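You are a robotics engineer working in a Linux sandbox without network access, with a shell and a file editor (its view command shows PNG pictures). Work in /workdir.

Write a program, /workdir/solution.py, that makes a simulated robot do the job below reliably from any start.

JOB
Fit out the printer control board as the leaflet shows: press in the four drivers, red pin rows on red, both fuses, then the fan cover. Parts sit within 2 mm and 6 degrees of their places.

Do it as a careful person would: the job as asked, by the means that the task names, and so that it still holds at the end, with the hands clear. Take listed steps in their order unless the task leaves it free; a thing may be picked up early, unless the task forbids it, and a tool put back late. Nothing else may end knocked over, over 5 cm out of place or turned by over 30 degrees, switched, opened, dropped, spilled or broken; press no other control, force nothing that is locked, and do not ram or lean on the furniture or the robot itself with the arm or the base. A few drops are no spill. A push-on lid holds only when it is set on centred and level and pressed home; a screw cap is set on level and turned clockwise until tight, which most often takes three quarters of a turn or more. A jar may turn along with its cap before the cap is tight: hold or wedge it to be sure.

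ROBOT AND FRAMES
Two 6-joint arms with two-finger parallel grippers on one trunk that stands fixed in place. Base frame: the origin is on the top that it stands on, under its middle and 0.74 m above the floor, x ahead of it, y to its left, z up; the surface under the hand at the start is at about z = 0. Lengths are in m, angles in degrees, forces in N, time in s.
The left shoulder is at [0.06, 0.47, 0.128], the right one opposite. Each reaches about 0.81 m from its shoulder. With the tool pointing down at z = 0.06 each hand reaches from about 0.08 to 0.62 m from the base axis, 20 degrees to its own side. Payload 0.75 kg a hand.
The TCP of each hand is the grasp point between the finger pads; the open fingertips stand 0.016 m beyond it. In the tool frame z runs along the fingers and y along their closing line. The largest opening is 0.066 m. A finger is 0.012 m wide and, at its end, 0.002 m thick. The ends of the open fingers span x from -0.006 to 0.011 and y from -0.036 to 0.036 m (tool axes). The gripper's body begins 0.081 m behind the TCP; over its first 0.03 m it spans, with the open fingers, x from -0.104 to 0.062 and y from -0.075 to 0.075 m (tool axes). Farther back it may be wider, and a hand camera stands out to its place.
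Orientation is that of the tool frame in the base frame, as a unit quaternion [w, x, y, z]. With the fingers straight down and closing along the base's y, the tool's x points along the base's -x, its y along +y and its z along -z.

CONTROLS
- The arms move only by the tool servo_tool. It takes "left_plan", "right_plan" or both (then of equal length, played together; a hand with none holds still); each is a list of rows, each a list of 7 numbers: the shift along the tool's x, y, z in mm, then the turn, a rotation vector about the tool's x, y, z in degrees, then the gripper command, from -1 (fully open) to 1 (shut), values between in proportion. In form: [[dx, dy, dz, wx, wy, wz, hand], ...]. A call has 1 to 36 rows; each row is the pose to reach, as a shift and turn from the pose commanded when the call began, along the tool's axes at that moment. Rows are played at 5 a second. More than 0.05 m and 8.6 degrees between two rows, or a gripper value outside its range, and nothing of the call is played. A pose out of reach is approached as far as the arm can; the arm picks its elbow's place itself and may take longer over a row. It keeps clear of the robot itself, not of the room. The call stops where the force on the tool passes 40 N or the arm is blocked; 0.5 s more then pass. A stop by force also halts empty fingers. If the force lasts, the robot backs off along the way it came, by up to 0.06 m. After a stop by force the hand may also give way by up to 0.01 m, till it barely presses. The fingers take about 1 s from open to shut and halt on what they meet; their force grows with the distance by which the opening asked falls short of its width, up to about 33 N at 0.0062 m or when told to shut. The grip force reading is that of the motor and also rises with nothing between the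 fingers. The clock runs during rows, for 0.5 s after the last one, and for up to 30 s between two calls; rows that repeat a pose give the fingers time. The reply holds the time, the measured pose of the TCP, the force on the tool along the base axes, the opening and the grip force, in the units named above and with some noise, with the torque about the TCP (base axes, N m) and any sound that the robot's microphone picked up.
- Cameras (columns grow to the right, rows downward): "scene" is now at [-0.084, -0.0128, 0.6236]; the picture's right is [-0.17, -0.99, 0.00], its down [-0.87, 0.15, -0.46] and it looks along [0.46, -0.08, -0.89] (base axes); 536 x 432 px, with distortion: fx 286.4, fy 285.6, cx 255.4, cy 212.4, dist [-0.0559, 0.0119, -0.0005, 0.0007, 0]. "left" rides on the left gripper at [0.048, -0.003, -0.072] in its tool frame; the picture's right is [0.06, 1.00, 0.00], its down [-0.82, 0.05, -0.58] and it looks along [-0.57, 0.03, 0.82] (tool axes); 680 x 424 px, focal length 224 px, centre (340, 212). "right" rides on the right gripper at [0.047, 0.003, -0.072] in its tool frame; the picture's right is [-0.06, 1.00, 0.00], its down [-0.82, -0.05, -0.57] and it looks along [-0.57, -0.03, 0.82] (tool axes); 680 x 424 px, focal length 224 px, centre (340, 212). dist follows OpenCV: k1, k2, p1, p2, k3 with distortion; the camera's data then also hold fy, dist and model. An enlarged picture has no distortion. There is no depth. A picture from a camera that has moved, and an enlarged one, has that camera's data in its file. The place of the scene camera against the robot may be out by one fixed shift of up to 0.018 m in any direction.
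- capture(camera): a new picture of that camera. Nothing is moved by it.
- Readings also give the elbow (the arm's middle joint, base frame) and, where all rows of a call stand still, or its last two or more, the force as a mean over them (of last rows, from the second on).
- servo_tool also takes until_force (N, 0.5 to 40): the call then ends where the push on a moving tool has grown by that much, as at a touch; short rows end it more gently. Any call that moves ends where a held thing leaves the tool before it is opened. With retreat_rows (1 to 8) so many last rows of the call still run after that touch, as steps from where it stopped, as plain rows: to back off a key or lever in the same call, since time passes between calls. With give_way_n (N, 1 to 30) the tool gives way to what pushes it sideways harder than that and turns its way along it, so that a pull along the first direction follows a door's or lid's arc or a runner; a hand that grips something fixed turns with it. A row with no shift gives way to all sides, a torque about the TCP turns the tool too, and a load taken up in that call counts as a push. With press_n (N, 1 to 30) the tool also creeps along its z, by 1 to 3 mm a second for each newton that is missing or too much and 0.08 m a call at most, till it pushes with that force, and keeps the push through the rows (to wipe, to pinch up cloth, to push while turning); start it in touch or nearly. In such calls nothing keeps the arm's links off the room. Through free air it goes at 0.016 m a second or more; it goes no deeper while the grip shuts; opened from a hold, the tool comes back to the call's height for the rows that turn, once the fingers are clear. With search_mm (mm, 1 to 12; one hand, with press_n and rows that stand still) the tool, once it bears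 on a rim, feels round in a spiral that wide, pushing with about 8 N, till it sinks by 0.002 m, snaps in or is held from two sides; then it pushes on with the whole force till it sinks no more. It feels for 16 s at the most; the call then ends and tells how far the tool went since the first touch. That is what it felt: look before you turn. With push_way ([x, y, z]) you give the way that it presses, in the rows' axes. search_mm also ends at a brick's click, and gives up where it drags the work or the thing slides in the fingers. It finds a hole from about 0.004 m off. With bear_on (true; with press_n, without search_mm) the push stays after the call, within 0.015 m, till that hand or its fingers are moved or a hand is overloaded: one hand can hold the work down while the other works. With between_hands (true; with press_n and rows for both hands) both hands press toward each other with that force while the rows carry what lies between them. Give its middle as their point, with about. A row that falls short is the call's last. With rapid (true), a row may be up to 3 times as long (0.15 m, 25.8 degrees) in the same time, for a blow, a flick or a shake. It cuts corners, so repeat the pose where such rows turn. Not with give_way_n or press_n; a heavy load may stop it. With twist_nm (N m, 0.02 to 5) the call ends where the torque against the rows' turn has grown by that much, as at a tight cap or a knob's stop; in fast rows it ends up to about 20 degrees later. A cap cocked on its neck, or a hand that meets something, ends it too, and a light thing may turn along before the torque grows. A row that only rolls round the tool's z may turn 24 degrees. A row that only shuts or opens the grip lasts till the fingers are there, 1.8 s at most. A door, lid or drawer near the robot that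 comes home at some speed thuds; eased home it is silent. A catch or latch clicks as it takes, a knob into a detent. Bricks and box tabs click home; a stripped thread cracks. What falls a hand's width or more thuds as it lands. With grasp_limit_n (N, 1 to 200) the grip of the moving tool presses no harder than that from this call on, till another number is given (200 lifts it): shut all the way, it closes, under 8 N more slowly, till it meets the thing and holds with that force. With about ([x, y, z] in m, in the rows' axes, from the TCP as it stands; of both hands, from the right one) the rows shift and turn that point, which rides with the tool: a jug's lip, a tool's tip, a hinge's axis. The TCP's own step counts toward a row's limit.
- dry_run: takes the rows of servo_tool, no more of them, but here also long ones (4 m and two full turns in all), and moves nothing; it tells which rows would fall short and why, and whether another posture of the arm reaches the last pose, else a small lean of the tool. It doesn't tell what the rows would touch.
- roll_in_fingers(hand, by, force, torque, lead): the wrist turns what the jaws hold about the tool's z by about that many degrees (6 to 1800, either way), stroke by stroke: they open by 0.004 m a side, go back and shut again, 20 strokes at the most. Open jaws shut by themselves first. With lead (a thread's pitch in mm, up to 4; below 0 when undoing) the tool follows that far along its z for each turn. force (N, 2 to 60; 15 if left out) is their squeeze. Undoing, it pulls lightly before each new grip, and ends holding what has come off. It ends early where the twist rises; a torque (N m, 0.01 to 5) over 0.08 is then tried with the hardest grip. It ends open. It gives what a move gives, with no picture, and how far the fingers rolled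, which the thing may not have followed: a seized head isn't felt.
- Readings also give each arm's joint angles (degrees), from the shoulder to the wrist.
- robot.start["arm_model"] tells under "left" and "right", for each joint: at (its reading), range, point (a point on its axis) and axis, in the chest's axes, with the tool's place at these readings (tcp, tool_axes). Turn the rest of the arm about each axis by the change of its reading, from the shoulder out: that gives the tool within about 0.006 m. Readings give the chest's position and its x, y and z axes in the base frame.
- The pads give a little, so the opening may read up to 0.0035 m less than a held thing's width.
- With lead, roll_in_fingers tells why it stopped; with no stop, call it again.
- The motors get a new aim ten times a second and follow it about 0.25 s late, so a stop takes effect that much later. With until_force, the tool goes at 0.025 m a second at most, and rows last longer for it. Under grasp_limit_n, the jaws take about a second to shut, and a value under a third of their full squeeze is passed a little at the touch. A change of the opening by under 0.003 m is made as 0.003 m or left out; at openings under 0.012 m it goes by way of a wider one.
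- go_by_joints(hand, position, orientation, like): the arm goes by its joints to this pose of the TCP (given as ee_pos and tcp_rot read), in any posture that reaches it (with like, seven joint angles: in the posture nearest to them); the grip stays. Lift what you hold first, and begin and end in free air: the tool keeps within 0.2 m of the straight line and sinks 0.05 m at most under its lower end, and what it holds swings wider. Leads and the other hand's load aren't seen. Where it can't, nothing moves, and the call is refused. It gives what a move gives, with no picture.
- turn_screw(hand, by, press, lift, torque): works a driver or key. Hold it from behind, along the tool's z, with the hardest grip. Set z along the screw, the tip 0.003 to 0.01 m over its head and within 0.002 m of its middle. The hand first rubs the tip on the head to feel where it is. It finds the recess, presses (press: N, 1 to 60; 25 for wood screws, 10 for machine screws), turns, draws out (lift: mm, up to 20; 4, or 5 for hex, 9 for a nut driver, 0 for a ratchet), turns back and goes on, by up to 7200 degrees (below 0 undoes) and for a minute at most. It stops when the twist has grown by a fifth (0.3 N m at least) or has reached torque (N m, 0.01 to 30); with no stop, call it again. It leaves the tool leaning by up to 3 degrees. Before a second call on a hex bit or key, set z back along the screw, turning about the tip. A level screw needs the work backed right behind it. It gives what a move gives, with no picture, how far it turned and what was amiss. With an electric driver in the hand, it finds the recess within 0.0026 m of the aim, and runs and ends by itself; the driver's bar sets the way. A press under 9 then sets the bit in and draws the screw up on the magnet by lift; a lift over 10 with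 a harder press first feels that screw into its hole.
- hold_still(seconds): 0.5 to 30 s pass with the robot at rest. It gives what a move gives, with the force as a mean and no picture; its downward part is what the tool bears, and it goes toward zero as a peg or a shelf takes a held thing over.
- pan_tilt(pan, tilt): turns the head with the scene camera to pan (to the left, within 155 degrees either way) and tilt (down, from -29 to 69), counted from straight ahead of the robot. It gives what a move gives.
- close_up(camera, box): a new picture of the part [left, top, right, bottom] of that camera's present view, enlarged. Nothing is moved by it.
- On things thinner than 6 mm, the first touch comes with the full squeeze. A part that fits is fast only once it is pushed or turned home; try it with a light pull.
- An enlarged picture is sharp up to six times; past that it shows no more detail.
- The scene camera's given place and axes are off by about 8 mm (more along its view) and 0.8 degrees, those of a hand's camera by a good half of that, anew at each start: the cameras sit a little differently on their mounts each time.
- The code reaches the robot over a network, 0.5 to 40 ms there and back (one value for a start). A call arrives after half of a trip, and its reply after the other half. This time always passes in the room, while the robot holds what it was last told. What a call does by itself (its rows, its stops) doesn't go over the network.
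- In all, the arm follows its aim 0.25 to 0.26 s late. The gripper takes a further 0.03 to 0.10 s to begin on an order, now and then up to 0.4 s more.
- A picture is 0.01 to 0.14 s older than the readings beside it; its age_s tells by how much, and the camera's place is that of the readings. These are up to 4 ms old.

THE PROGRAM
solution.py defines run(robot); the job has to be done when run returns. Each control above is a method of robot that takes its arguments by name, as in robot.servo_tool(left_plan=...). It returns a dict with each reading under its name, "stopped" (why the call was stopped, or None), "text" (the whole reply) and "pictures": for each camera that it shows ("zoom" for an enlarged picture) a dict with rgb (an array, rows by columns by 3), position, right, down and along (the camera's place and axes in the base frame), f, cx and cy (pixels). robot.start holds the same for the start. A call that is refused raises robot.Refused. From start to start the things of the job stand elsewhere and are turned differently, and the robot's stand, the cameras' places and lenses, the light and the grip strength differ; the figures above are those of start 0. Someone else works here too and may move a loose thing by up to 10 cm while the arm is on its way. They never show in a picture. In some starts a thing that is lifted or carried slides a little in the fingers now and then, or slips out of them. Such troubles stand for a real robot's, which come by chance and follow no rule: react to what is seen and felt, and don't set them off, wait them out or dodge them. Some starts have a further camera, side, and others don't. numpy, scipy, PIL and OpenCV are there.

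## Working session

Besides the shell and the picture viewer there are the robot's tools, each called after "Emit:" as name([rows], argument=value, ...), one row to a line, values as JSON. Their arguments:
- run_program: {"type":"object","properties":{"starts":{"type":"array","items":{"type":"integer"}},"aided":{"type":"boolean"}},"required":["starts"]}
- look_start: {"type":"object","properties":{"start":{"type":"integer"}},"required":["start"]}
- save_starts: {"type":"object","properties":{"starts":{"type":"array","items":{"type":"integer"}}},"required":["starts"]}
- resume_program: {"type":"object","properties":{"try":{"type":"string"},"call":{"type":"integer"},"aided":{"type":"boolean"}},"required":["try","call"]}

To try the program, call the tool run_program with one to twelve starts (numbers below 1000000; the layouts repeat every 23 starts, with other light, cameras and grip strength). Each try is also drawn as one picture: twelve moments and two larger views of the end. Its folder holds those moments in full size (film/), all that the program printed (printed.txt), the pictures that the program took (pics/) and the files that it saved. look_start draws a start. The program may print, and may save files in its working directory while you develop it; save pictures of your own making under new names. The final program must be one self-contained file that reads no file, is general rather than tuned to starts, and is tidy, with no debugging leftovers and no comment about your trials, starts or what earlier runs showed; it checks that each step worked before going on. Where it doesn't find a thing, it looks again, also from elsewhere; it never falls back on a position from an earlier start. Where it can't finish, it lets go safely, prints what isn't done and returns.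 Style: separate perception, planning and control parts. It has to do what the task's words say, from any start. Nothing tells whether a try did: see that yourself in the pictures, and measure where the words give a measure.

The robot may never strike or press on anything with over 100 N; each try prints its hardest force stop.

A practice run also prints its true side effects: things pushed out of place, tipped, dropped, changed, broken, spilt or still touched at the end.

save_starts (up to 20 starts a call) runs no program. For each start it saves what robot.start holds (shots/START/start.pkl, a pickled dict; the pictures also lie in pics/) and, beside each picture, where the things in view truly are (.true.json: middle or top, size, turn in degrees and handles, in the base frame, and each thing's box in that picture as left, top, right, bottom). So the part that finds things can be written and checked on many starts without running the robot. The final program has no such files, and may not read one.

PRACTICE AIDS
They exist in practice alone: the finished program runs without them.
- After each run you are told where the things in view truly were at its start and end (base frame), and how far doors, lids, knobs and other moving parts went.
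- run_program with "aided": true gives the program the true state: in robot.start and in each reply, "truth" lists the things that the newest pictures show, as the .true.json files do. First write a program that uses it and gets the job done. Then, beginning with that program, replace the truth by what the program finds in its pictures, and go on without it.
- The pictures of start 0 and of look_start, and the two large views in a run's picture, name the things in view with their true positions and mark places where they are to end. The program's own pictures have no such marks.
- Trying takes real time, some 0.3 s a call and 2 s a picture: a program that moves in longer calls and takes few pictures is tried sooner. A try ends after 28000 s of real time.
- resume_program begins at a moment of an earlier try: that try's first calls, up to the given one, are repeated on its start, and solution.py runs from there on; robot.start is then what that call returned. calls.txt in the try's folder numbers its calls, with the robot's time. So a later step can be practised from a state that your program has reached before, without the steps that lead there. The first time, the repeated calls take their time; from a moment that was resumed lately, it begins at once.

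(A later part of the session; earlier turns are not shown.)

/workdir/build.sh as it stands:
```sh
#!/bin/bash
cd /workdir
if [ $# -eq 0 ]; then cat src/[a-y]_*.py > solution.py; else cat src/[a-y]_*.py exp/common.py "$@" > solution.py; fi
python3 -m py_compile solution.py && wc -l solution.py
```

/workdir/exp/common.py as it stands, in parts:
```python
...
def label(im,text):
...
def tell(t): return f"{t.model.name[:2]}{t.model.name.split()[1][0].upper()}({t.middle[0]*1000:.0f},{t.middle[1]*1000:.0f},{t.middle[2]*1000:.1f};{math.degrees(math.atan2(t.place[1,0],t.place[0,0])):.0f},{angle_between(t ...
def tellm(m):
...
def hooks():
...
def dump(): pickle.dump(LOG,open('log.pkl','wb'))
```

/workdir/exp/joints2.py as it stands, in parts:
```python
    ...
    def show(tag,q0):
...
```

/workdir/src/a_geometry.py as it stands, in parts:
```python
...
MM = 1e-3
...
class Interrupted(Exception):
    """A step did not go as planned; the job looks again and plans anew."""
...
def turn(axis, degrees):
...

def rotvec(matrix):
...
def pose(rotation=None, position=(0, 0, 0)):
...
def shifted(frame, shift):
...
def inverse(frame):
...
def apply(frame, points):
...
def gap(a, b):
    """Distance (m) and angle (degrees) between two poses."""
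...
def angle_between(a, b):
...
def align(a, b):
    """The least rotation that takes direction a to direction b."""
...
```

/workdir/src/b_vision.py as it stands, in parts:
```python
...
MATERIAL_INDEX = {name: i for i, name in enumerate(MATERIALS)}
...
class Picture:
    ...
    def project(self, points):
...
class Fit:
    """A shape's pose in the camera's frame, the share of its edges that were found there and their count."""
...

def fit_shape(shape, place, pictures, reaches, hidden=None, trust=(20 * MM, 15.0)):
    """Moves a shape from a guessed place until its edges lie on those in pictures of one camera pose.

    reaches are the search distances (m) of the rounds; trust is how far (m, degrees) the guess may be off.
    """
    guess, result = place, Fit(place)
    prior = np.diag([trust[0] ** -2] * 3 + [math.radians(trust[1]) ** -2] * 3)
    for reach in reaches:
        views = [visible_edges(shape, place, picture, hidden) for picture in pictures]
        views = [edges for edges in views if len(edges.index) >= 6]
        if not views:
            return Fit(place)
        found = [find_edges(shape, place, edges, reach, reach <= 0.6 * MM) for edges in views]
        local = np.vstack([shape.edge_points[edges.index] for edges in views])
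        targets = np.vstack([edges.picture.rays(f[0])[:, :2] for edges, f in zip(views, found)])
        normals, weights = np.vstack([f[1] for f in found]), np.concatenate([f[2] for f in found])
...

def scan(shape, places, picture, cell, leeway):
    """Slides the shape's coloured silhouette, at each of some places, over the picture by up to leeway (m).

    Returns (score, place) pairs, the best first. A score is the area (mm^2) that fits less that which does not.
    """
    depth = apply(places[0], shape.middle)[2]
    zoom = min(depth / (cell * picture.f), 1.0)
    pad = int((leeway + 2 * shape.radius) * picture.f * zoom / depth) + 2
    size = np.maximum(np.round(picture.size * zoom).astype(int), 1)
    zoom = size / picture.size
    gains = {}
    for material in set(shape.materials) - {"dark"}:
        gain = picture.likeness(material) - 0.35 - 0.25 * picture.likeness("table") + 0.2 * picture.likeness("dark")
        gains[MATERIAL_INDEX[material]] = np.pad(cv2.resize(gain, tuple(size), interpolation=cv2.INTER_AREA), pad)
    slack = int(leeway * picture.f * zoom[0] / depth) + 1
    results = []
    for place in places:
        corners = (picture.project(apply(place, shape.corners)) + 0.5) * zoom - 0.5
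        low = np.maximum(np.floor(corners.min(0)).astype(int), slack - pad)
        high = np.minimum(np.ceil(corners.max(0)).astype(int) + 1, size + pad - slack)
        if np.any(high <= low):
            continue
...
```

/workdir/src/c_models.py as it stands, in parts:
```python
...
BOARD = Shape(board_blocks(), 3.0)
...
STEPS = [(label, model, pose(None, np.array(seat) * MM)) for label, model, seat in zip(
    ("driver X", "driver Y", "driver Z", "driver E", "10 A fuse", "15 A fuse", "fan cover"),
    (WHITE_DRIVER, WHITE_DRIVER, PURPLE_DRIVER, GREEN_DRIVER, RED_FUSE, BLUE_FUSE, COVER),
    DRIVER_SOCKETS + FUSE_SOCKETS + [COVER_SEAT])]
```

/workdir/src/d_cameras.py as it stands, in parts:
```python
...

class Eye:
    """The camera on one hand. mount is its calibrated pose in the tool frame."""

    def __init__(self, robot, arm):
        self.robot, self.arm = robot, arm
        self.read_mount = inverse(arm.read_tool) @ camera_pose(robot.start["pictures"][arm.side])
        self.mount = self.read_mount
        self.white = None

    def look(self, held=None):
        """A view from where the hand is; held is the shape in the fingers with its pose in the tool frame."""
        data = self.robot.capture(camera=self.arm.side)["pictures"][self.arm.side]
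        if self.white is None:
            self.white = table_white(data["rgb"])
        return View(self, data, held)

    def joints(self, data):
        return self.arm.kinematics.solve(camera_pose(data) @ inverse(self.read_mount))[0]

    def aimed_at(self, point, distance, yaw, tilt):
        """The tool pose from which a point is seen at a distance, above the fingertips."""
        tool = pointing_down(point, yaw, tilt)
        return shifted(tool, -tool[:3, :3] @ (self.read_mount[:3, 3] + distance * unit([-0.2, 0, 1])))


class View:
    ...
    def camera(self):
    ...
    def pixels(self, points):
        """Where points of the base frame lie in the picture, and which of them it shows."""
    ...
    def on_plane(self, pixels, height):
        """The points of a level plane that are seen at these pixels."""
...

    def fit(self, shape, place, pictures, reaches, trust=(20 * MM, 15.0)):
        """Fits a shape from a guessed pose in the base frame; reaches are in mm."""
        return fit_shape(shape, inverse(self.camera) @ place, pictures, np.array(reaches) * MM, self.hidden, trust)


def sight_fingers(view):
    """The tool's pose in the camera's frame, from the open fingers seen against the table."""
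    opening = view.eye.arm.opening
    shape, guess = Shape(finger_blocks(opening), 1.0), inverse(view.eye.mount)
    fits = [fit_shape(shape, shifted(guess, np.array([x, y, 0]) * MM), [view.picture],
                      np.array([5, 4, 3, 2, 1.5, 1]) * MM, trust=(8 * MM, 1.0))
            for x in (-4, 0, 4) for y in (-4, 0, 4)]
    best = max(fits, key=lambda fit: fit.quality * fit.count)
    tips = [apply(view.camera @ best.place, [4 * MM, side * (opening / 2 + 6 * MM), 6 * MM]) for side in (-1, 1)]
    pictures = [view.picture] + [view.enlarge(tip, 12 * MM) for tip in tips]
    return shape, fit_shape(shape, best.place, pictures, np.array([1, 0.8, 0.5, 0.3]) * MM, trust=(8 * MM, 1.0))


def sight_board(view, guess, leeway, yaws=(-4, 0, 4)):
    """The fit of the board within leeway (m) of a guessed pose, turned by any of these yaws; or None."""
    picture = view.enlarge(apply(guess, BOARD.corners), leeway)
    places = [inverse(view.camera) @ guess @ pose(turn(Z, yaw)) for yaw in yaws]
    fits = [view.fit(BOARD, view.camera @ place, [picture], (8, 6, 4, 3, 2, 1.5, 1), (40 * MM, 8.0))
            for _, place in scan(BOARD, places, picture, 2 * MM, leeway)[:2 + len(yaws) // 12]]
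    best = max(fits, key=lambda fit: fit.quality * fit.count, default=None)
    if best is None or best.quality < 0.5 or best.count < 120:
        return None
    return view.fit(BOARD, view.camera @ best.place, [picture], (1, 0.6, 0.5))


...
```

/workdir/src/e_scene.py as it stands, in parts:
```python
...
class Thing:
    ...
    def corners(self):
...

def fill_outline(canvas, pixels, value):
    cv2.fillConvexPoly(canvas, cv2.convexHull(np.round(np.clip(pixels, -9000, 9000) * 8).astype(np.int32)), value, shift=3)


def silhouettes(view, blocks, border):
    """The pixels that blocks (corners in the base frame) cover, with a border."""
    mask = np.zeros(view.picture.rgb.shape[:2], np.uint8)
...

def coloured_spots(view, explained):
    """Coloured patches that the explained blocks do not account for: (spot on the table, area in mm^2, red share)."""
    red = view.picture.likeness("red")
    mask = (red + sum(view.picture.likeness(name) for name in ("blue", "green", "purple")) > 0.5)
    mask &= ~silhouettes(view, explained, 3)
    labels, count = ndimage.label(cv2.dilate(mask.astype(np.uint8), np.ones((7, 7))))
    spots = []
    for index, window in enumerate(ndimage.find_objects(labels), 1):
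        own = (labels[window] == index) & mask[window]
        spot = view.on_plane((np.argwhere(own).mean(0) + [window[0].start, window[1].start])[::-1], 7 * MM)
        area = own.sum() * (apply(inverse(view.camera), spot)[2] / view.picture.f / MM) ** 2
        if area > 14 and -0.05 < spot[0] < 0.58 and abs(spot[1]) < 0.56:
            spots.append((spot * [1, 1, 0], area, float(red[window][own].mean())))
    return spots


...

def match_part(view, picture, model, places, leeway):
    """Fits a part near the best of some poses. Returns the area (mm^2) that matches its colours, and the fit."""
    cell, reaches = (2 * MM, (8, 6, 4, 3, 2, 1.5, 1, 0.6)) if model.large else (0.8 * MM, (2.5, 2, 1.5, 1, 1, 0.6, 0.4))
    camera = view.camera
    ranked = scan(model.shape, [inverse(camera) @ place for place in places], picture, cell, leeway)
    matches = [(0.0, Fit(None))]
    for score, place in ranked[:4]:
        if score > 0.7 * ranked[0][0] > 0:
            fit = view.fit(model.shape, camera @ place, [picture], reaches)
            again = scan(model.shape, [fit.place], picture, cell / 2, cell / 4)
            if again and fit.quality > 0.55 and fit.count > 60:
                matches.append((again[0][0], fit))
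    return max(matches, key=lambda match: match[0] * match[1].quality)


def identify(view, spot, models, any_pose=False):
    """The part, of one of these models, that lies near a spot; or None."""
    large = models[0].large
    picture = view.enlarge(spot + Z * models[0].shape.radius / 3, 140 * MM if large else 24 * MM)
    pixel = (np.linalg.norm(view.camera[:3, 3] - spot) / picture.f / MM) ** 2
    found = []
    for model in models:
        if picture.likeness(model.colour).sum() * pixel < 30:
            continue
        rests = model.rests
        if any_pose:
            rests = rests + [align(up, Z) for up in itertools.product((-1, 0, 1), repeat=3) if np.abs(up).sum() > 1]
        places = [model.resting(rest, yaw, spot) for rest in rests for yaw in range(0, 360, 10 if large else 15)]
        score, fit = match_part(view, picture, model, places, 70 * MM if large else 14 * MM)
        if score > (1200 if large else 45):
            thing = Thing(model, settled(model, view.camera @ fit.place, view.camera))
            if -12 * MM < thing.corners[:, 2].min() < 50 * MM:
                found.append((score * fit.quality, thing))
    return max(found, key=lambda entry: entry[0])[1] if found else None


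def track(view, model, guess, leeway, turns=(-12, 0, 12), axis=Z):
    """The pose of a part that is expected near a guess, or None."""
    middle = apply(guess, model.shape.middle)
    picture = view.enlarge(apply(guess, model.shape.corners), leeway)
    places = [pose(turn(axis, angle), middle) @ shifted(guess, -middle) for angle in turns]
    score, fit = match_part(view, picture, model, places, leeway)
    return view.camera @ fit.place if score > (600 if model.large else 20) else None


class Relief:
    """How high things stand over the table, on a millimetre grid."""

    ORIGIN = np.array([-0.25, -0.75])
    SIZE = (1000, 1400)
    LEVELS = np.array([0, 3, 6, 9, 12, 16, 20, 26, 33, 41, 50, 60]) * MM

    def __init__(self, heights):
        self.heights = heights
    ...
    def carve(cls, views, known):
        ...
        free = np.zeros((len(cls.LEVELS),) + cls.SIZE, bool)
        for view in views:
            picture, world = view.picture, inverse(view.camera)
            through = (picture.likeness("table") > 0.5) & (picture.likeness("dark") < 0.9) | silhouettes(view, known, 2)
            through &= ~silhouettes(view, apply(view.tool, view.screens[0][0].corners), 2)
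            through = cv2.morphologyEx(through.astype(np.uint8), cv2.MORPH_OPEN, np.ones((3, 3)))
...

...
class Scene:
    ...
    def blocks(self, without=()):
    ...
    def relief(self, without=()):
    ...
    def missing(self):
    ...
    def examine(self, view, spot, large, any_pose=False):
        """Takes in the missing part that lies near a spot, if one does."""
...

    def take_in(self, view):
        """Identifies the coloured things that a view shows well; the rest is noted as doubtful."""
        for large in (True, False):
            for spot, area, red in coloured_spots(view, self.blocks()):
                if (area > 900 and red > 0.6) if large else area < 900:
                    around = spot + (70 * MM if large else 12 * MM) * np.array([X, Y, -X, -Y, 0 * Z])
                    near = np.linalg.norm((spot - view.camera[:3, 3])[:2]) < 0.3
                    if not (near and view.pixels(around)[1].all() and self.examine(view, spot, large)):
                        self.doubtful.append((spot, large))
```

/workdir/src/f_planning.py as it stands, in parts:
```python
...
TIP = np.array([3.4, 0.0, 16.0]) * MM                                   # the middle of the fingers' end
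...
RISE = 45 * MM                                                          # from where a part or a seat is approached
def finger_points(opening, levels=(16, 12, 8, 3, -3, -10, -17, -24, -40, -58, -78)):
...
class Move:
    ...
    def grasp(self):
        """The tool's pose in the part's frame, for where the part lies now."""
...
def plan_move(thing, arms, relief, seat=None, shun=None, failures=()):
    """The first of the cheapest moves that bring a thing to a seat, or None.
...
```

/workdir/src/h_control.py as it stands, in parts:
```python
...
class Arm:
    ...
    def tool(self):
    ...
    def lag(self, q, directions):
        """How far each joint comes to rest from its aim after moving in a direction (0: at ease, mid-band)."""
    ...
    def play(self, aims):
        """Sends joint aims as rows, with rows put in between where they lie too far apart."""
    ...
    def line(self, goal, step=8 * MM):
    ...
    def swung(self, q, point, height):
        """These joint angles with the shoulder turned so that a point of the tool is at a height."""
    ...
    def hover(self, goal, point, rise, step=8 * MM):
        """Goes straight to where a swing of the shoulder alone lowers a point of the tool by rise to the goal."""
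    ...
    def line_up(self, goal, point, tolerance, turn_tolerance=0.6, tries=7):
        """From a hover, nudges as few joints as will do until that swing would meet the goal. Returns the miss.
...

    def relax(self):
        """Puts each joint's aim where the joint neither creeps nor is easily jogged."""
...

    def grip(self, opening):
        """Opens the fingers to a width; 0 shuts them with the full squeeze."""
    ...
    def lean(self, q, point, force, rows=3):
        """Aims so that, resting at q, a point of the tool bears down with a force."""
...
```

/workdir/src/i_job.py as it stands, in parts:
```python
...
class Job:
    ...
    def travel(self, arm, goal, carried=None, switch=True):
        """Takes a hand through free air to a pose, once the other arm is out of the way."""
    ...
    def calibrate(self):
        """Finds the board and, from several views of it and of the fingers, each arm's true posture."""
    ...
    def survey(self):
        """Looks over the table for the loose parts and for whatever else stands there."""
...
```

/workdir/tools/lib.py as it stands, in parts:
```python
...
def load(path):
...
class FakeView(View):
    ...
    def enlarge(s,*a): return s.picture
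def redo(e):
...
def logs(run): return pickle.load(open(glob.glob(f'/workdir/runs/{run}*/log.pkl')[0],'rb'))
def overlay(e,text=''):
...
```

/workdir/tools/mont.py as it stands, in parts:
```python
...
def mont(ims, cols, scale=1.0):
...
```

View /workdir/v/a.png

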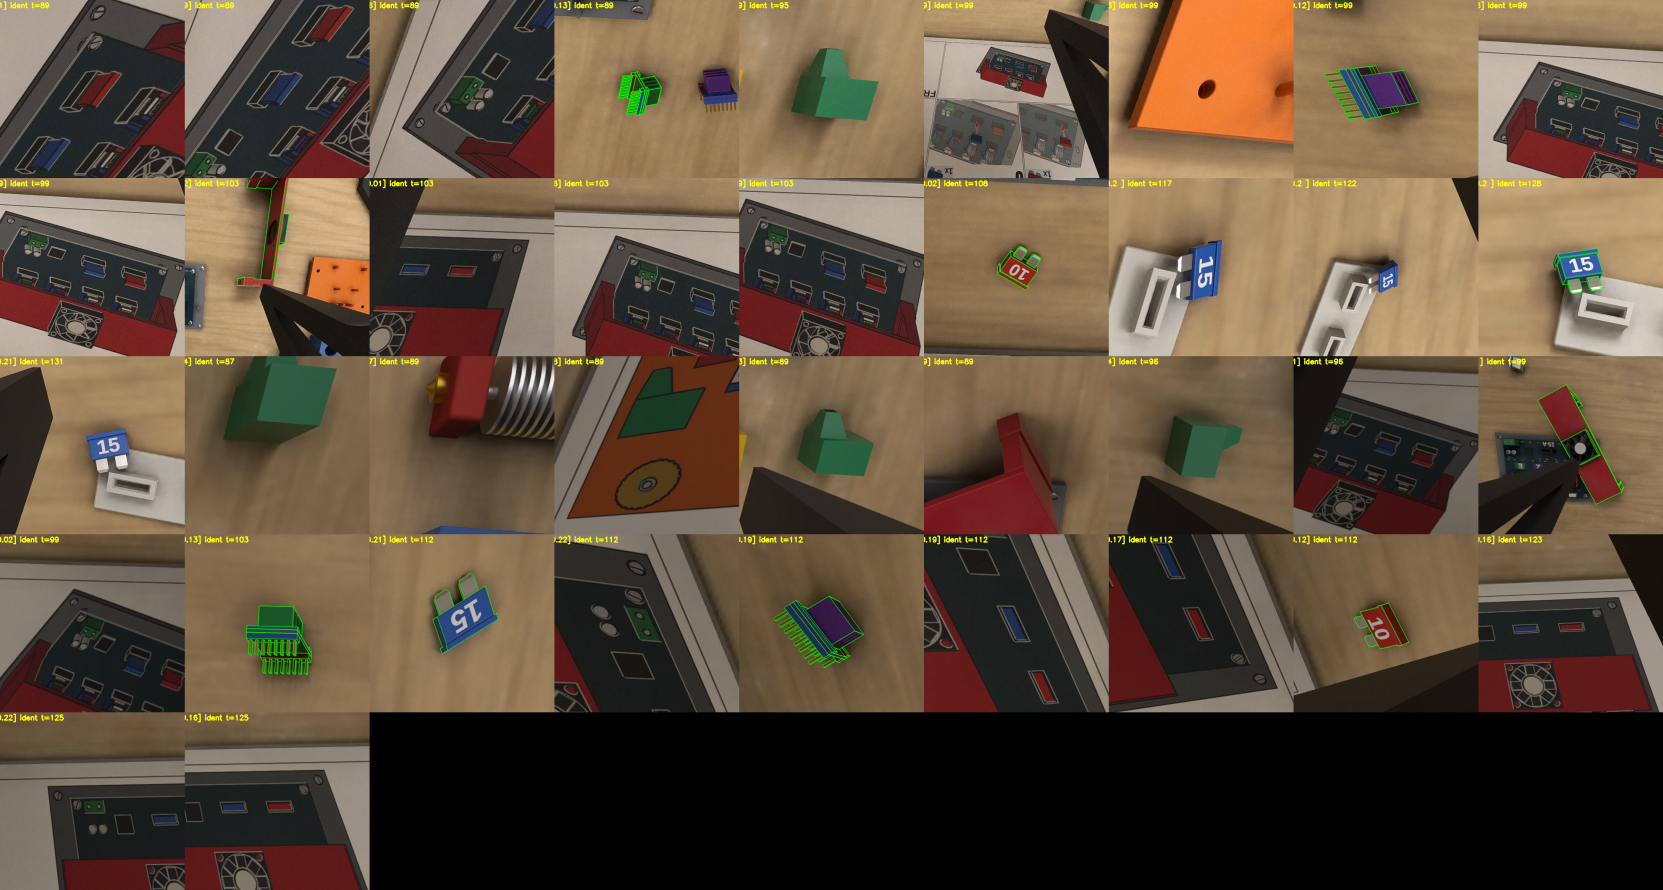

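```bash
cd /workdir && cat > /tmp/m.py <<'E'
exec(open('/workdir/tools/lib.py').read())
def settled(model,place,camera):
    m=apply(place,model.shape.middle); low=apply(place,model.shape.corners)[:,2].min(); d=camera[2,3]-m[2]
    print('   ',model.name,'dist',round(np.linalg.norm(camera[:3,3]-m),3),'low',round(low*1000,1),'ratio %',round(-low/d*100,1),'tilt',round(angle_between(place[:3,2],Z),1))
    return place
for r in ('025_start7','025_start12','025_start1'):
    print(r)
    for i,e in enumerate(logs(r+'/../'+r) if 0 else pickle.load(open(f'runs/{r}/log.pkl','rb'))):
        if e['name']=='identify' and (e['result'] or abs(e['args'][0][1]+0.2)<0.02): redo(e)
E
python3 /tmp/m.py
```

```text
025_start7
    green driver dist 0.395 low -3.3 ratio % 1.2 tilt 105.6
    purple driver dist 0.359 low -0.5 ratio % 0.2 tilt 105.6
    fan cover dist 0.284 low -4.2 ratio % 1.7 tilt 89.8
    red fuse dist 0.384 low -4.3 ratio % 1.6 tilt 86.2
    blue fuse dist 0.309 low -11.5 ratio % 4.1 tilt 108.3
025_start12
    fan cover dist 0.252 low -1.4 ratio % 0.6 tilt 0.2
    green driver dist 0.296 low -1.8 ratio % 0.7 tilt 105.5
    blue fuse dist 0.285 low -1.0 ratio % 0.4 tilt 88.5
    purple driver dist 0.304 low -3.1 ratio % 1.2 tilt 105.1
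    red fuse dist 0.325 low -4.6 ratio % 1.8 tilt 85.1
025_start1
    blue fuse dist 0.36 low -3.5 ratio % 1.3 tilt 88.0
    fan cover dist 0.317 low -2.5 ratio % 1.0 tilt 89.3
    white driver dist 0.312 low -1.1 ratio % 0.4 tilt 105.2
    white driver dist 0.288 low -0.7 ratio % 0.3 tilt 105.2
    purple driver dist 0.272 low -0.6 ratio % 0.2 tilt 104.6
    red fuse dist 0.323 low 1.3 ratio % -0.5 tilt 79.3
```

```bash
cd /workdir && python3 - <<'E'
def sub(f,a,b,n=1):
    s=open(f).read(); assert a in s,(f,a); open(f,'w').write(s.replace(a,b))
s=open('src/e_scene.py').read()
i=s.index('def coloured_spots'); j=s.index('def match_part')
s=s[:i]+'''def patches(view, mask, joined):
    """For each patch of a mask: its spot on the table, its area (mm^2), its pixels and a window around it."""
    labels, _ = ndimage.label(cv2.dilate(mask.astype(np.uint8), np.ones((joined, joined))))
    for index, window in enumerate(ndimage.find_objects(labels), 1):
        window = tuple(slice(max(part.start - 10, 0), part.stop + 10) for part in window)
        own = (labels[window] == index) & mask[window]
        spot = view.on_plane((np.argwhere(own).mean(0) + [window[0].start, window[1].start])[::-1], 7 * MM)
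        if -0.05 < spot[0] < 0.58 and abs(spot[1]) < 0.56:
            yield spot * [1, 1, 0], own.sum() * (apply(inverse(view.camera), spot)[2] / view.picture.f / MM) ** 2, own, window


def candidate_spots(view, explained):
    """Patches that the explained blocks do not account for: (spot, whether it may be the cover, table around it)."""
    red, blue, green, purple, table = map(view.picture.likeness, ("red", "blue", "green", "purple", "table"))
    fingers = apply(view.tool, view.screens[0][0].corners)
    open_view = ~silhouettes(view, np.vstack([explained, fingers]), 3)
    spots = []
    for spot, area, own, window in patches(view, (red + blue + green + purple > 0.5) & open_view, 7):
        if area > 14 and (area < 900 or red[window][own].mean() > 0.6):
            spots.append((spot, area >= 900, table[window][~own].mean()))
    for spot, area, own, window in patches(view, (table < 0.5) & open_view, 3):
        if 60 < area < 900 and all(np.linalg.norm(spot - other[0]) > 12 * MM for other in spots):
            spots.append((spot, False, table[window][~own].mean()))
    return sorted(spots, key=lambda entry: not entry[1])


def settled(model, place, camera):
    """The pose made exact by the knowledge that a part lies on the table, or at least not in it."""
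    rest = max(model.rests, key=lambda rest: rest[2] @ place[2, :3])
    middle, rotation = apply(place, model.shape.middle), place[:3, :3]
    ray = middle - camera[:3, 3]
    low = apply(place, model.shape.corners)[:, 2].min()
    if angle_between(rest[2], place[2, :3]) < 6 and low < 0.8 * MM - 0.006 * ray[2]:
        rotation = align(rotation @ rest[2], Z) @ rotation
    elif low > 0:
        return place
    height = -((model.shape.corners - model.shape.middle) @ rotation[2]).min()
    middle = middle + ray * np.clip((height - middle[2]) / ray[2], -0.04, 0.02)
    return pose(rotation, [*middle[:2], height] - rotation @ model.shape.middle)


'''+s[j:]
i=s.index('    def take_in(self, view):')
s=s[:i]+'''    def take_in(self, view):
        """Identifies the things that a view shows well and that lie free; the rest is noted as doubtful."""
        for spot, large, table in candidate_spots(view, self.blocks()):
            if any(np.linalg.norm(thing.corners - spot, axis=1).min() < 8 * MM for thing in self.loose):
                continue
            around = spot + (70 * MM if large else 12 * MM) * np.array([X, Y, -X, -Y, 0 * Z])
            near = np.linalg.norm((spot - view.camera[:3, 3])[:2]) < 0.25
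            if not (near and table > 0.3 and view.pixels(around)[1].all() and self.examine(view, spot, large)):
                self.doubtful.append((spot, large, table))
'''
s=s.replace('''            thing = Thing(model, settled(model, view.camera @ fit.place, view.camera))
            if -12 * MM < thing.corners[:, 2].min() < 50 * MM:
                found.append((score * fit.quality, thing))
''','''            place = view.camera @ fit.place
            if -16 * MM < apply(place, model.shape.corners)[:, 2].min() < 60 * MM:
                found.append((score * fit.quality, Thing(model, settled(model, place, view.camera))))
''')
open('src/e_scene.py','w').write(s)

sub('src/h_control.py','''    def relax(self):''','''    def height(self, point):
        return apply(self.tool, point)[2]

    def feel_down(self, point, height, step=2 * MM):
        """Sinks a point toward a height, with the shoulder alone, till something stops it."""
        q, level = self.q, self.height(point)
        while level > height and self.height(point) < level + 2.5 * MM:
            level = max(level - step, height)
            target = self.swung(q, point, level)
            self.play([target - self.lag(target, self.SHOULDER)])

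    def relax(self):''')
E
cat >> src/i_job.py <<'E'

    # ---- handling ----------------------------------------------------------------------

    def look_again(self, move):
        """From above the grasp, finds the thing anew. Returns whether it lay about where it was thought to."""
        arm, thing = move.arm, move.thing
        self.travel(arm, shifted(thing.place @ move.grasp(), Z * RISE))
        view = self.eyes[arm].look()
        place = track(view, thing.model, thing.place, 14 * MM)
        if place is None:
            raise Interrupted(f"the {thing.model.name} is not where it was")
        place = settled(thing.model, place, view.camera)
        distance, angle = gap(place, thing.place)
        thing.place = place
        return distance < 10 * MM and angle < 8

    def pick(self, move):
        """Takes the thing and lifts it. Returns its pose in the tool frame."""
        arm, thing = move.arm, move.thing
        goal = thing.place @ move.grasp()
        corner = min(finger_points(0, (16,)), key=lambda point: goal[2, :3] @ point) * [1, 0, 1]
        arm.grip(move.grasps.opening)
        arm.hover(goal, corner, 6 * MM)
        arm.line_up(goal, corner, 0.6 * MM, 1.5, 4)
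        arm.feel_down(corner, apply(goal, corner)[2], 3.5 * MM)
        note('miss', (apply(arm.tool, corner) - apply(goal, corner)) * 1000)
        arm.grip(0)
        held = inverse(arm.tool) @ thing.place
        held = pose(align(held[:3, move.grasps.grip.axis] * np.sign(held[1, move.grasps.grip.axis]), Y) @ held[:3, :3], held[:3, 3])
        held[1, 3] -= apply(held, move.grasps.face.mean(0))[1]
        note('opening', arm.opening, arm.reply[arm.side + "_finger_force"])
        self.scene.loose.remove(thing)
        arm.line(shifted(arm.tool, Z * RISE))
        return self.check_hold(move, held)[0]

    def check_hold(self, move, held):
        """The held thing's present pose in the tool frame, with the view that showed it."""
        arm, model = move.arm, move.thing.model
        if arm.opening < move.grasps.grip.width * MM - 5 * MM:
            raise Interrupted(f"the {model.name} is not in the fingers")
        view = self.eyes[arm].look()
        place = track(view, model, view.tool @ held, 5 * MM, (-20, -10, 0, 10, 20), view.tool[:3, 1])
        if place is None:
            raise Interrupted(f"the {model.name} is not seen in the fingers")
        now = inverse(view.tool) @ place
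        note('held', arm.opening, (apply(now, model.shape.middle) - apply(held, model.shape.middle)) * 1000, np.degrees(rotvec(now @ inverse(held))))
        view.screens.append((model.shape, now))
        return now, view

    def let_go(self, move):
        arm = move.arm
        arm.grip(move.grasps.opening)
        arm.line(shifted(arm.tool, Z * RISE), 5 * MM)
        arm.grip(arm.WIDEST)

    def set_down(self, move, held):
        arm, thing = move.arm, move.thing
        self.travel(arm, shifted(move.end @ inverse(held), Z * RISE), apply(held, thing.model.shape.corners))
        held = self.check_hold(move, held)[0]
        goal = move.end @ inverse(held)
        point = apply(held, thing.model.shape.middle)
        arm.hover(goal, point, 5 * MM)
        arm.feel_down(point, apply(goal, point)[2] - 0.3 * MM, 3 * MM)
        note('down', (apply(arm.tool, point) - apply(goal, point)) * 1000)
        thing.place = arm.tool @ held
        self.scene.loose.append(thing)
        self.let_go(move)

    def insert(self, move, held):
        arm, thing, model = move.arm, move.thing, move.thing.model
        self.travel(arm, shifted(move.end @ inverse(held), Z * RISE), apply(held, model.shape.corners))
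        held, view = self.check_hold(move, held)
        fit = sight_board(view, self.scene.board, 6 * MM, (0,))
        correction = view.camera @ fit.place @ inverse(self.scene.board) if fit else np.eye(4)
        seat = correction @ move.end
        note('board', fit and round(fit.quality, 2), (seat[:3, 3] - move.end[:3, 3]) * 1000, np.degrees(rotvec(correction)))
        point = apply(held, [0, 0, -model.lead_in])
        entry = shifted(seat, Z * (model.lead_in - 1 * MM)) @ inverse(held)
        arm.hover(entry, point, 4 * MM, 5 * MM)
        arm.line_up(entry, point, 0.35 * MM)
        arm.feel_down(point, seat[2, 3] - model.lead_in)
        return seat, held
E
cat >> exp/common.py <<'E'
def note(*a): print('   ',*[round(x,4) if isinstance(x,float) else x for x in a])
def snap(j,arm,name,at=None,border=0.02):
    v=j.eyes[arm].look(); p=v.enlarge(at if at is not None else apply(v.tool,TIP),border)
    cv2.imwrite(name+'.png',label(np.clip(p.rgb[:,:,::-1]*170,0,255).astype(np.uint8).copy(),name))
E
cat > exp/e4.py <<'E'
def run(robot):
    hooks()
    try: run2(robot)
    finally: dump()
def run2(robot):
    j=Job(robot); j.calibrate(); j.survey(); sc=j.scene
    print('missing',[m.name for m in sc.missing()],' '.join(tell(t) for t in sc.loose))
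    for label_,model,seat in [STEPS[0],STEPS[4]]:
        thing=[t for t in sc.loose if t.model is model][0]
        for n in range(4):
            t0=time.process_time(); m=plan_move(thing,j.arms,sc.relief([thing]),sc.board@seat); print(label_,tell(thing),tellm(m),'cpu',round(time.process_time()-t0,1))
            if not j.look_again(m): continue
            held=j.pick(m); a=m.arm
            if not m.seating: j.set_down(m,held); continue
            S,held=j.insert(m,held)
            def rep(x):
                P=inverse(S)@a.tool@held; print('  ',x,P[:3,3]*1000,np.degrees(rotvec(P)),a.force,{k:v for k,v in a.reply.items() if 'sound' in k or 'heard' in k})
            rep('in'); snap(j,a,f'{label_}_in'); q=a.q
            for F in (3,6,9,12,16,20,24):
                a.lean(q,held[:3,3],F,1); rep(F)
            print(list(a.reply.keys())[-6:],a.reply['text'][-200:])
            snap(j,a,f'{label_}_pressed'); a.lean(q,held[:3,3],0,2); rep(0)
            j.let_go(m); snap(j,a,f'{label_}_after',S[:3,3]); thing.place=S; sc.seated.append(thing)
            break
E
./build.sh exp/e4.py
```

```text
1613 solution.py
```

Emit:
run_program(starts=[0])

```text
start 0: the program crashed; ended at 176 s after 149 calls; force stops 0; side effects: driver is still touched; picture: runs/026_start0/film.png
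truly, at the start (base frame, m): white motor driver middle [0.406, -0.221, 0.008], turned -156.0 degrees; white motor driver middle [0.138, -0.162, 0.008], turned -119.0 degrees; purple motor driver middle [0.329, -0.172, 0.008], turned 161.0 degrees; green motor driver middle [0.407, -0.117, 0.008], turned -51.0 degrees; red blade fuse middle [0.395, -0.186, 0.002], turned -135.0 degrees; blue blade fuse middle [0.292, 0.098, 0.002], turned -90.0 degrees; fan cover middle [0.246, 0.178, 0.024], turned 178.0 degrees; control board leaflet middle [0.598, -0.006, 0.133], turned -86.0 degrees; yellow air duct middle [0.364, 0.231, 0.011], turned -90.0 degrees; green air duct middle [0.42, 0.241, 0.011], turned -90.0 degrees; fuse holder middle [0.235, -0.198, 0.006], turned -90.0 degrees; fan shroud middle [0.39, 0.31, 0.023], turned -90.0 degrees; carriage front plate middle [0.27, 0.325, 0.014], turned -90.0 degrees; hot end middle [0.403, 0.375, 0.011], turned -90.0 degrees
truly, at the end (base frame, m): white motor driver middle [0.406, -0.221, 0.008], turned -156.0 degrees; white motor driver middle [0.119, -0.154, 0.054], turned -169.0 degrees; purple motor driver middle [0.329, -0.172, 0.008], turned 161.0 degrees; green motor driver middle [0.407, -0.117, 0.008], turned -51.0 degrees; red blade fuse middle [0.395, -0.186, 0.002], turned -135.0 degrees; blue blade fuse middle [0.292, 0.098, 0.002], turned -90.0 degrees; fan cover middle [0.246, 0.178, 0.024], turned 178.0 degrees; fuse holder middle [0.235, -0.198, 0.006], turned -90.0 degrees; wheel spacer middle [0.217, 0.449, 0.005], turned 90.0 degrees; carriage front plate middle [0.27, 0.325, 0.014], turned -90.0 degrees; wheel spacer middle [0.217, 0.493, 0.005], turned 90.0 degrees; carriage back plate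 middle [0.31, 0.515, 0.027], turned -90.0 degrees; hot end middle [0.403, 0.375, 0.011], turned -90.0 degrees; wheel spacer middle [0.217, 0.537, 0.005], turned 90.0 degrees; hot end clamp middle [0.425, 0.44, 0.013], turned -90.0 degrees; fan shroud middle [0.39, 0.31, 0.023], turned -90.0 degrees
missing [] blF(291,98,2.2;180,87) faC(245,178,24.0;-11,90) grD(407,-116,7.5;-141,105) reF(394,-185,2.2;-45,87) puD(328,-171,7.5;70,105) whD(138,-160,7.5;151,105) whD(405,-221,7.5;113,105)
driver X whD(138,-160,7.5;151,105) right grip0 tilt -13->-13 to whD(120,-150,7.5;100,105) cost 2.73 cpu 2.3
    miss [-0.23 -0.76 -0.67]
    opening 0.0127 32.3
    held 0.0127 [-0.67 -0.4   0.21] [-0.33 -0.44 -0.62]
    held 0.0127 [-1.03  0.08  4.76] [-0.03 -4.38  0.46]
    down [-0.8  -0.54 -0.27]
driver X whD(119,-151,7.2;100,105) right grip0 tilt 53->-52 to SEAT cost 1.59 cpu 2.3
    miss [-1.21 -1.21 -0.75]
    opening 0.0127 33.0
Traceback (most recent call last):
  File "solution.py", line 1592, in run
    try: run2(robot)
         ~~~~^^^^^^^
  File "solution.py", line 1602, in run2
    held=j.pick(m); a=m.arm
  File "solution.py", line 1491, in pick
    return self.check_hold(move, held)[0]
           ~~~~~~~~~~~~~~~^^^^^^^^^^^^
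  File "solution.py", line 1501, in check_hold
    raise Interrupted(f"the {model.name} is not seen in the fingers")
<run_path>.Interrupted: the white driver is not seen in the fingers
```

```bash
cd /workdir && cat > tools/show.py <<'E'
exec(open('/workdir/tools/lib.py').read())
# show.py run selection [cols scale]  e.g. 026 "track -6:" ; extra png names may follow
run=sys.argv[1]; L=logs(run); name,sl=sys.argv[2].split()
idx=[i for i,e in enumerate(L) if name=='all' or e['name'].startswith(name) or (name=='fail' and e['result'] is None and e['name']!='identify')]
idx=eval(f'idx[{sl}]') if ':' in sl else [int(x) for x in sl.split(',')]
ims=[overlay(L[i],str(i)) for i in idx]+[cv2.imread(f) for f in sys.argv[5:]]
cv2.imwrite('v/a.png',mont(ims,int(sys.argv[3]),float(sys.argv[4])))
E
python3 tools/show.py 026 "track :" 3 0.75 $(ls runs/026_start0/pics/*right.png | tail -1)
```

```text
(no output)
```

View /workdir/v/a.png

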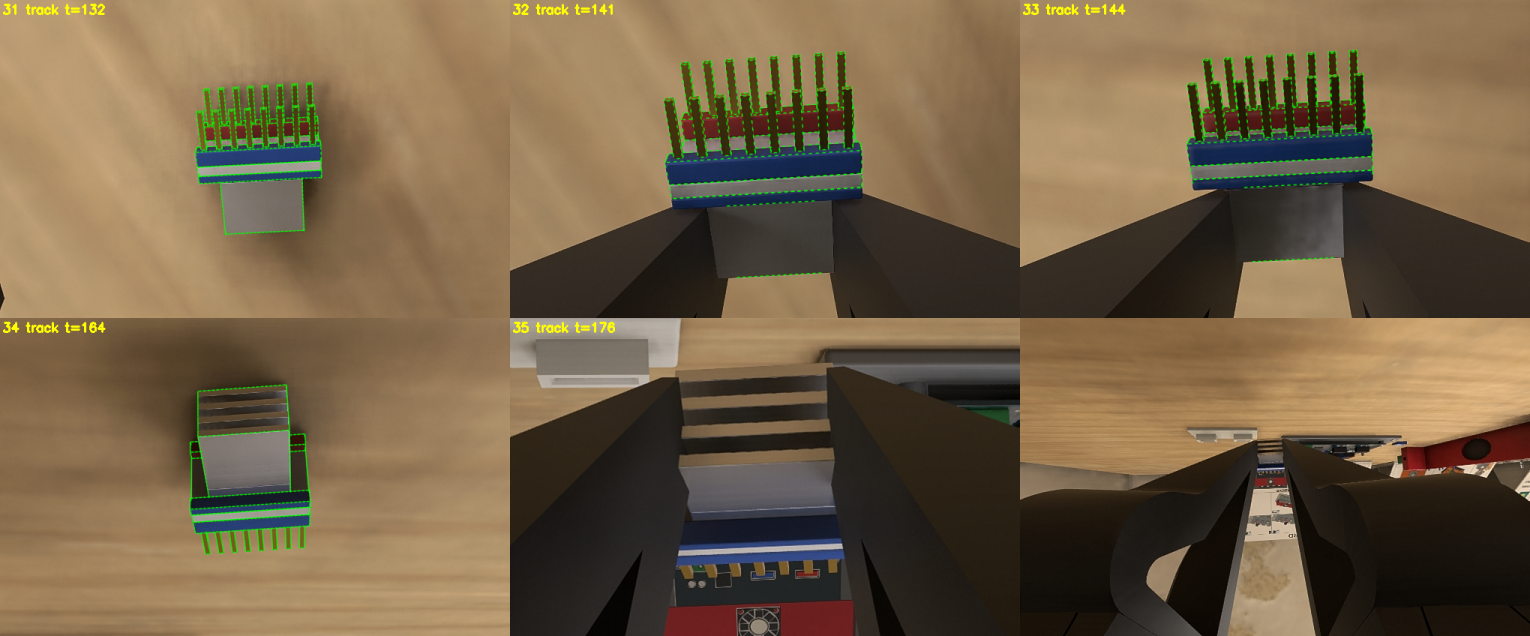

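```bash
cd /workdir && cat > tools/ed.py <<'E'
def sub(f,a,b):
    f='/workdir/'+f; s=open(f).read(); assert a in s,(f,a); open(f,'w').write(s.replace(a,b))
def cut(f,a,b,new):
    f='/workdir/'+f; s=open(f).read(); i=s.index(a); j=s.index(b,i) if b else len(s); open(f,'w').write(s[:i]+new+s[j:])
E
python3 - <<'E'
exec(open('/workdir/tools/ed.py').read())
sub('src/b_vision.py','''def fit_shape(shape, place, pictures, reaches, hidden=None, trust=(20 * MM, 15.0)):''','''def belief(millimetres, degrees, axes=np.eye(3)):
    """The information matrix of a pose that may be off by so much along and about each of three axes."""
    spreads = np.concatenate([np.multiply(millimetres, [MM] * 3), np.radians(np.multiply(degrees, [1] * 3))])
    both = np.kron(np.eye(2), axes)
    return both @ np.diag(spreads ** -2) @ both.T


def fit_shape(shape, place, pictures, reaches, hidden=None, prior=belief(20, 15)):''')
sub('src/b_vision.py','''    reaches are the search distances (m) of the rounds; trust is how far (m, degrees) the guess may be off.
    """
    guess, result = place, Fit(place)
    prior = np.diag([trust[0] ** -2] * 3 + [math.radians(trust[1]) ** -2] * 3)
    for reach in reaches:''','''    reaches are the search distances (mm) of the rounds; prior is the belief in the guess.
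    """
    guess, result = place, Fit(place)
    for reach in np.array(reaches) * MM:''')
sub('src/b_vision.py','def scan(shape, places, picture, cell, leeway):','def scan(shape, places, picture, cell, leeway, unseen=False):')
sub('src/b_vision.py','''        gains[MATERIAL_INDEX[material]] = np.pad(''','''        gain = np.where(unseen, np.float32(0), gain)
        gains[MATERIAL_INDEX[material]] = np.pad(''')
sub('src/b_vision.py','''the best first. A score is the area (mm^2) that fits less that which does not.
''','''the best first. A score is the area (mm^2) that fits less that which does not;
    unseen pixels count for nothing.
''')
cut('src/d_cameras.py','    def fit(self, shape','def sight_fingers','''    def outline(self, blocks, border, picture=None):
        """The pixels of a picture that blocks (corners in the base frame) cover, with a border."""
        picture = picture or self.picture
        mask = np.zeros(picture.rgb.shape[:2], np.uint8)
        for corners in apply(inverse(self.camera), np.reshape(blocks, (-1, 8, 3))):
            if corners[:, 2].min() > 0.005:
                fill_outline(mask, picture.project(corners), 1)
        return cv2.dilate(mask, np.ones((2 * border + 1,) * 2)) > 0

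    @property
    def fingers(self):
        return apply(self.tool, self.screens[0][0].corners)

    def fit(self, shape, place, pictures, reaches, prior=belief(20, 15)):
        """Fits a shape from a guessed pose in the base frame."""
        return fit_shape(shape, inverse(self.camera) @ place, pictures, reaches, self.hidden, prior)


''')
sub('src/d_cameras.py','''class Eye:''','''def fill_outline(canvas, pixels, value):
    corners = np.round(np.clip(pixels, -30000, 30000) * 8).astype(np.int32)
    cv2.fillConvexPoly(canvas, cv2.convexHull(corners), value, shift=3)


class Eye:''')
sub('src/d_cameras.py','''[view.picture],
                      np.array([5, 4, 3, 2, 1.5, 1]) * MM, trust=(8 * MM, 1.0))''','''[view.picture], (5, 4, 3, 2, 1.5, 1),
                      prior=belief(8, 1))''')
sub('src/d_cameras.py','np.array([1, 0.8, 0.5, 0.3]) * MM, trust=(8 * MM, 1.0))','(1, 0.8, 0.5, 0.3), prior=belief(8, 1))')
sub('src/d_cameras.py','(40 * MM, 8.0))','belief(40, 8))')
sub('src/d_cameras.py','scan(BOARD, places, picture, 2 * MM, leeway)[:2 + len(yaws) // 12]]','ranked[:2 + len(yaws) // 12]]')
sub('src/d_cameras.py','''    fits = [view.fit(BOARD''','''    ranked = scan(BOARD, places, picture, 2 * MM, leeway, view.outline(view.fingers, 0, picture))
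    fits = [view.fit(BOARD''')
cut('src/e_scene.py','def fill_outline','def patches','')
sub('src/e_scene.py','''    fingers = apply(view.tool, view.screens[0][0].corners)
    open_view = ~silhouettes(view, np.vstack([explained, fingers]), 3)''','''    open_view = ~view.outline(np.vstack([explained, view.fingers]), 3)''')
sub('src/e_scene.py','silhouettes(view, known, 2)','view.outline(known, 2)')
sub('src/e_scene.py','silhouettes(view, apply(view.tool, view.screens[0][0].corners), 2)','view.outline(view.fingers, 2)')
cut('src/e_scene.py','def match_part','def identify','''def match_part(view, picture, model, places, leeway, held=False):
    """Fits a part near the best of some poses. Returns the area (mm^2) that matches its colours, and the fit.

    A held part can only have moved in the plane of the finger pads.
    """
    cell, reaches = (2 * MM, (8, 6, 4, 3, 2, 1.5, 1, 0.6)) if model.large else (0.8 * MM, (2.5, 2, 1.5, 1, 1, 0.6, 0.4))
    camera, closing = view.camera, view.tool[:3, 1]
    prior = belief((6, 0.3, 6), (1.5, 10, 1.5), view.eye.mount[:3, :3].T) if held else belief(20, 15)
    unseen = view.outline(view.fingers, 0, picture)
    ranked = scan(model.shape, [inverse(camera) @ place for place in places], picture, cell, leeway, unseen)
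    starts = [camera @ place for score, place in ranked[:4] if score > 0.7 * ranked[0][0] > 0]
    if held:
        sideways = apply(places[0], model.shape.middle) @ closing
        starts = [shifted(start, closing * (sideways - apply(start, model.shape.middle) @ closing))
                  for start in starts + places[:1]]
    matches = [(0.0, Fit(None))]
    for start in starts:
        fit = view.fit(model.shape, start, [picture], reaches, prior)
        again = scan(model.shape, [fit.place], picture, cell / 2, cell / 4, unseen)
        if again and fit.quality > 0.5 and fit.count > 50:
            matches.append((again[0][0], fit))
    return max(matches, key=lambda match: match[0] * match[1].quality)


''')
cut('src/e_scene.py','def track','class Relief','''def track(view, model, guess, leeway, held=False):
    """The pose of a part that is expected near a guess, lying or held; or None."""
    middle = apply(guess, model.shape.middle)
    picture = view.enlarge(apply(guess, model.shape.corners), leeway)
    places = [pose(turn(view.tool[:3, 1] if held else Z, angle), middle) @ shifted(guess, -middle)
              for angle in (0, -10, 10, -20, 20)]
    score, fit = match_part(view, picture, model, places, leeway, held)
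    return view.camera @ fit.place if score > (400 if model.large else 10 if held else 25) else None


''')
sub('src/i_job.py',"5 * MM, (-20, -10, 0, 10, 20), view.tool[:3, 1])","6 * MM, True)")
E
cat > /tmp/m.py <<'E'
exec(open('/workdir/tools/lib.py').read())
L=logs('026'); ims=[]
real=match_part
def match_part(*a):
    r=real(*a); print('  score',round(r[0]),round(r[1].quality,2),r[1].count); return r
for i in (32,33,35):
    e=L[i]; e['args']=e['args'][:3]+[True]; old=e['result']; v,e['result']=redo(e); ims.append(overlay(e))
    if e['result'] is not None: print((inverse(e['args'][1])@e['result'])[:3,3]*1000,gap(e['args'][1],e['result']),old is not None and gap(old,e['result']))
cv2.imwrite('v/a.png',mont(ims,3,0.75))
E
python3 /tmp/m.py
```

```text
  score 172 0.88 503
[0.45 0.19 0.67] (0.0008309446827935838, 0.853492095446778) (2.510940250095071e-05, 0.02879466213911202)
  score 162 0.86 469
[-0.08  5.09  1.2 ] (0.005234463545891797, 4.4186652852341055) (1.5605494349051153e-05, 0.01829267637849771)
  score 5 0.82 149
```

```bash
cd /workdir && python3 - <<'E'
exec(open('/workdir/tools/ed.py').read())
sub('src/e_scene.py','''            matches.append((again[0][0], fit))''','''            matches.append((max(again[0][0], 0) + held * fit.count / 4, fit))''')
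E
python3 /tmp/m.py | tail -2; ./build.sh exp/e4.py
```

```text
  score 42 0.82 149
[-0.04  1.21 -0.87] (0.001489694170130137, 1.1076530232998902) False
1636 solution.py
```

Emit:
run_program(starts=[0])

```text
start 0: the program crashed; ended at 201 s after 175 calls; force stops 0; side effects: none; picture: runs/027_start0/film.png
truly, at the start (base frame, m): white motor driver middle [0.406, -0.221, 0.008], turned -156.0 degrees; white motor driver middle [0.138, -0.162, 0.008], turned -119.0 degrees; purple motor driver middle [0.329, -0.172, 0.008], turned 161.0 degrees; green motor driver middle [0.407, -0.117, 0.008], turned -51.0 degrees; red blade fuse middle [0.395, -0.186, 0.002], turned -135.0 degrees; blue blade fuse middle [0.292, 0.098, 0.002], turned -90.0 degrees; fan cover middle [0.246, 0.178, 0.024], turned 178.0 degrees; control board leaflet middle [0.598, -0.006, 0.133], turned -86.0 degrees; yellow air duct middle [0.364, 0.231, 0.011], turned -90.0 degrees; green air duct middle [0.42, 0.241, 0.011], turned -90.0 degrees; fuse holder middle [0.235, -0.198, 0.006], turned -90.0 degrees; fan shroud middle [0.39, 0.31, 0.023], turned -90.0 degrees; carriage front plate middle [0.27, 0.325, 0.014], turned -90.0 degrees; hot end middle [0.403, 0.375, 0.011], turned -90.0 degrees
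truly, at the end (base frame, m): white motor driver middle [0.406, -0.221, 0.008], turned -156.0 degrees; white motor driver middle [0.328, 0.018, 0.026], turned -91.0 degrees; purple motor driver middle [0.329, -0.172, 0.008], turned 161.0 degrees; green motor driver middle [0.407, -0.117, 0.008], turned -51.0 degrees; red blade fuse middle [0.395, -0.186, 0.002], turned -135.0 degrees; blue blade fuse middle [0.292, 0.098, 0.002], turned -90.0 degrees; fan cover middle [0.246, 0.178, 0.024], turned 178.0 degrees; wheel spacer middle [0.217, 0.449, 0.005], turned 90.0 degrees; fuse holder middle [0.235, -0.198, 0.006], turned -90.0 degrees; carriage front plate middle [0.27, 0.325, 0.014], turned -90.0 degrees; wheel spacer middle [0.217, 0.493, 0.005], turned 90.0 degrees; carriage back plate middle [0.31, 0.515, 0.027], turned -90.0 degrees; hot end middle [0.403, 0.375, 0.011], turned -90.0 degrees; wheel spacer middle [0.217, 0.537, 0.005], turned 90.0 degrees; hot end clamp middle [0.425, 0.44, 0.013], turned -90.0 degrees; fan shroud middle [0.39, 0.31, 0.023], turned -90.0 degrees
missing [] blF(291,98,2.2;-180,87) faC(246,178,24.0;161,90) grD(407,-116,7.5;-141,105) whD(138,-161,7.5;151,105) reF(394,-186,2.2;-45,87) puD(328,-172,7.5;70,105) whD(405,-222,7.5;113,105)
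driver X whD(138,-161,7.5;151,105) right grip0 tilt -17->-17 to whD(120,-150,7.5;100,105) cost 2.74 cpu 2.6
    miss [ 0.21 -0.24 -0.66]
    opening 0.0127 32.9
    held 0.0127 [-0.1  -0.3   0.08] [-1.35  1.18 -0.01]
    held 0.0127 [-0.01 -0.01  0.02] [0.03 0.08 0.  ]
    down [ 0.    1.41 -0.56]
driver X whD(120,-149,6.9;100,105) right grip0 tilt 53->-52 to SEAT cost 1.61 cpu 2.3
    miss [ 0.13 -0.07 -0.49]
    opening 0.0127 33.2
    held 0.0127 [ 0.48 -0.08  1.29] [ 0.13 -0.11  0.08]
    held 0.0127 [-1.53 -0.07  3.73] [ 0.13 -0.34  0.1 ]
    board None [0. 0. 0.] [0. 0. 0.]
   in [0.01 0.31 3.78] [ 0.15 -0.26  0.12] [-0.8 -0.7  5.1] {}
   3 [-0.43 -0.39  1.42] [-0.21 -0.24  0.17] [3.8 3.8 7.9] {}
   6 [-0.27 -1.08  1.06] [-0.41 -0.63  0.37] [ 3.3  6.6 10.4] {}
   9 [-0.22 -2.97  0.3 ] [-1.   -1.27  0.95] [ 3.1  4.1 13.9] {}
   12 [ 0.14 -3.81 -0.38] [-1.41 -1.76  1.11] [ 4.   6.2 16. ] {}
   16 [ 0.15 -5.16 -1.96] [-2.08 -2.65  1.62] [ 6.7 12.3 16.5] {}
   20 [ 0.67 -7.41 -5.62] [-2.97 -3.76  2.04] [ 8.8 14.6 16.8] {}
Traceback (most recent call last):
  File "solution.py", line 1615, in run
    try: run2(robot)
         ~~~~^^^^^^^
  File "solution.py", line 1632, in run2
    a.lean(q,held[:3,3],F,1); rep(F)
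    ~~~~~~^^^^^^^^^^^^^^^^^^
  File "solution.py", line 1389, in lean
    self.play(list(np.linspace(self.aim, aim, rows + 1)[1:]))
    ~~~~~~~~~^^^^^^^^^^^^^^^^^^^^^^^^^^^^^^^^^^^^^^^^^^^^^^^^
  File "solution.py", line 1277, in play
    raise Interrupted(f"the {self.side} arm stopped: {stopped}")
<run_path>.Interrupted: the right arm stopped: stopped in row 1 (right hand): the held thing left the tool; the commanded pose is now the measured one
```

```bash
cd /workdir && python3 tools/show.py 027 "all -3:" 3 0.8 runs/027_start0/driver*_in.png $(ls runs/027_start0/pics/*right.png | tail -2 | head -1) $(ls runs/027_start0/film/*.png | tail -1)
```

```text
(no output)
```

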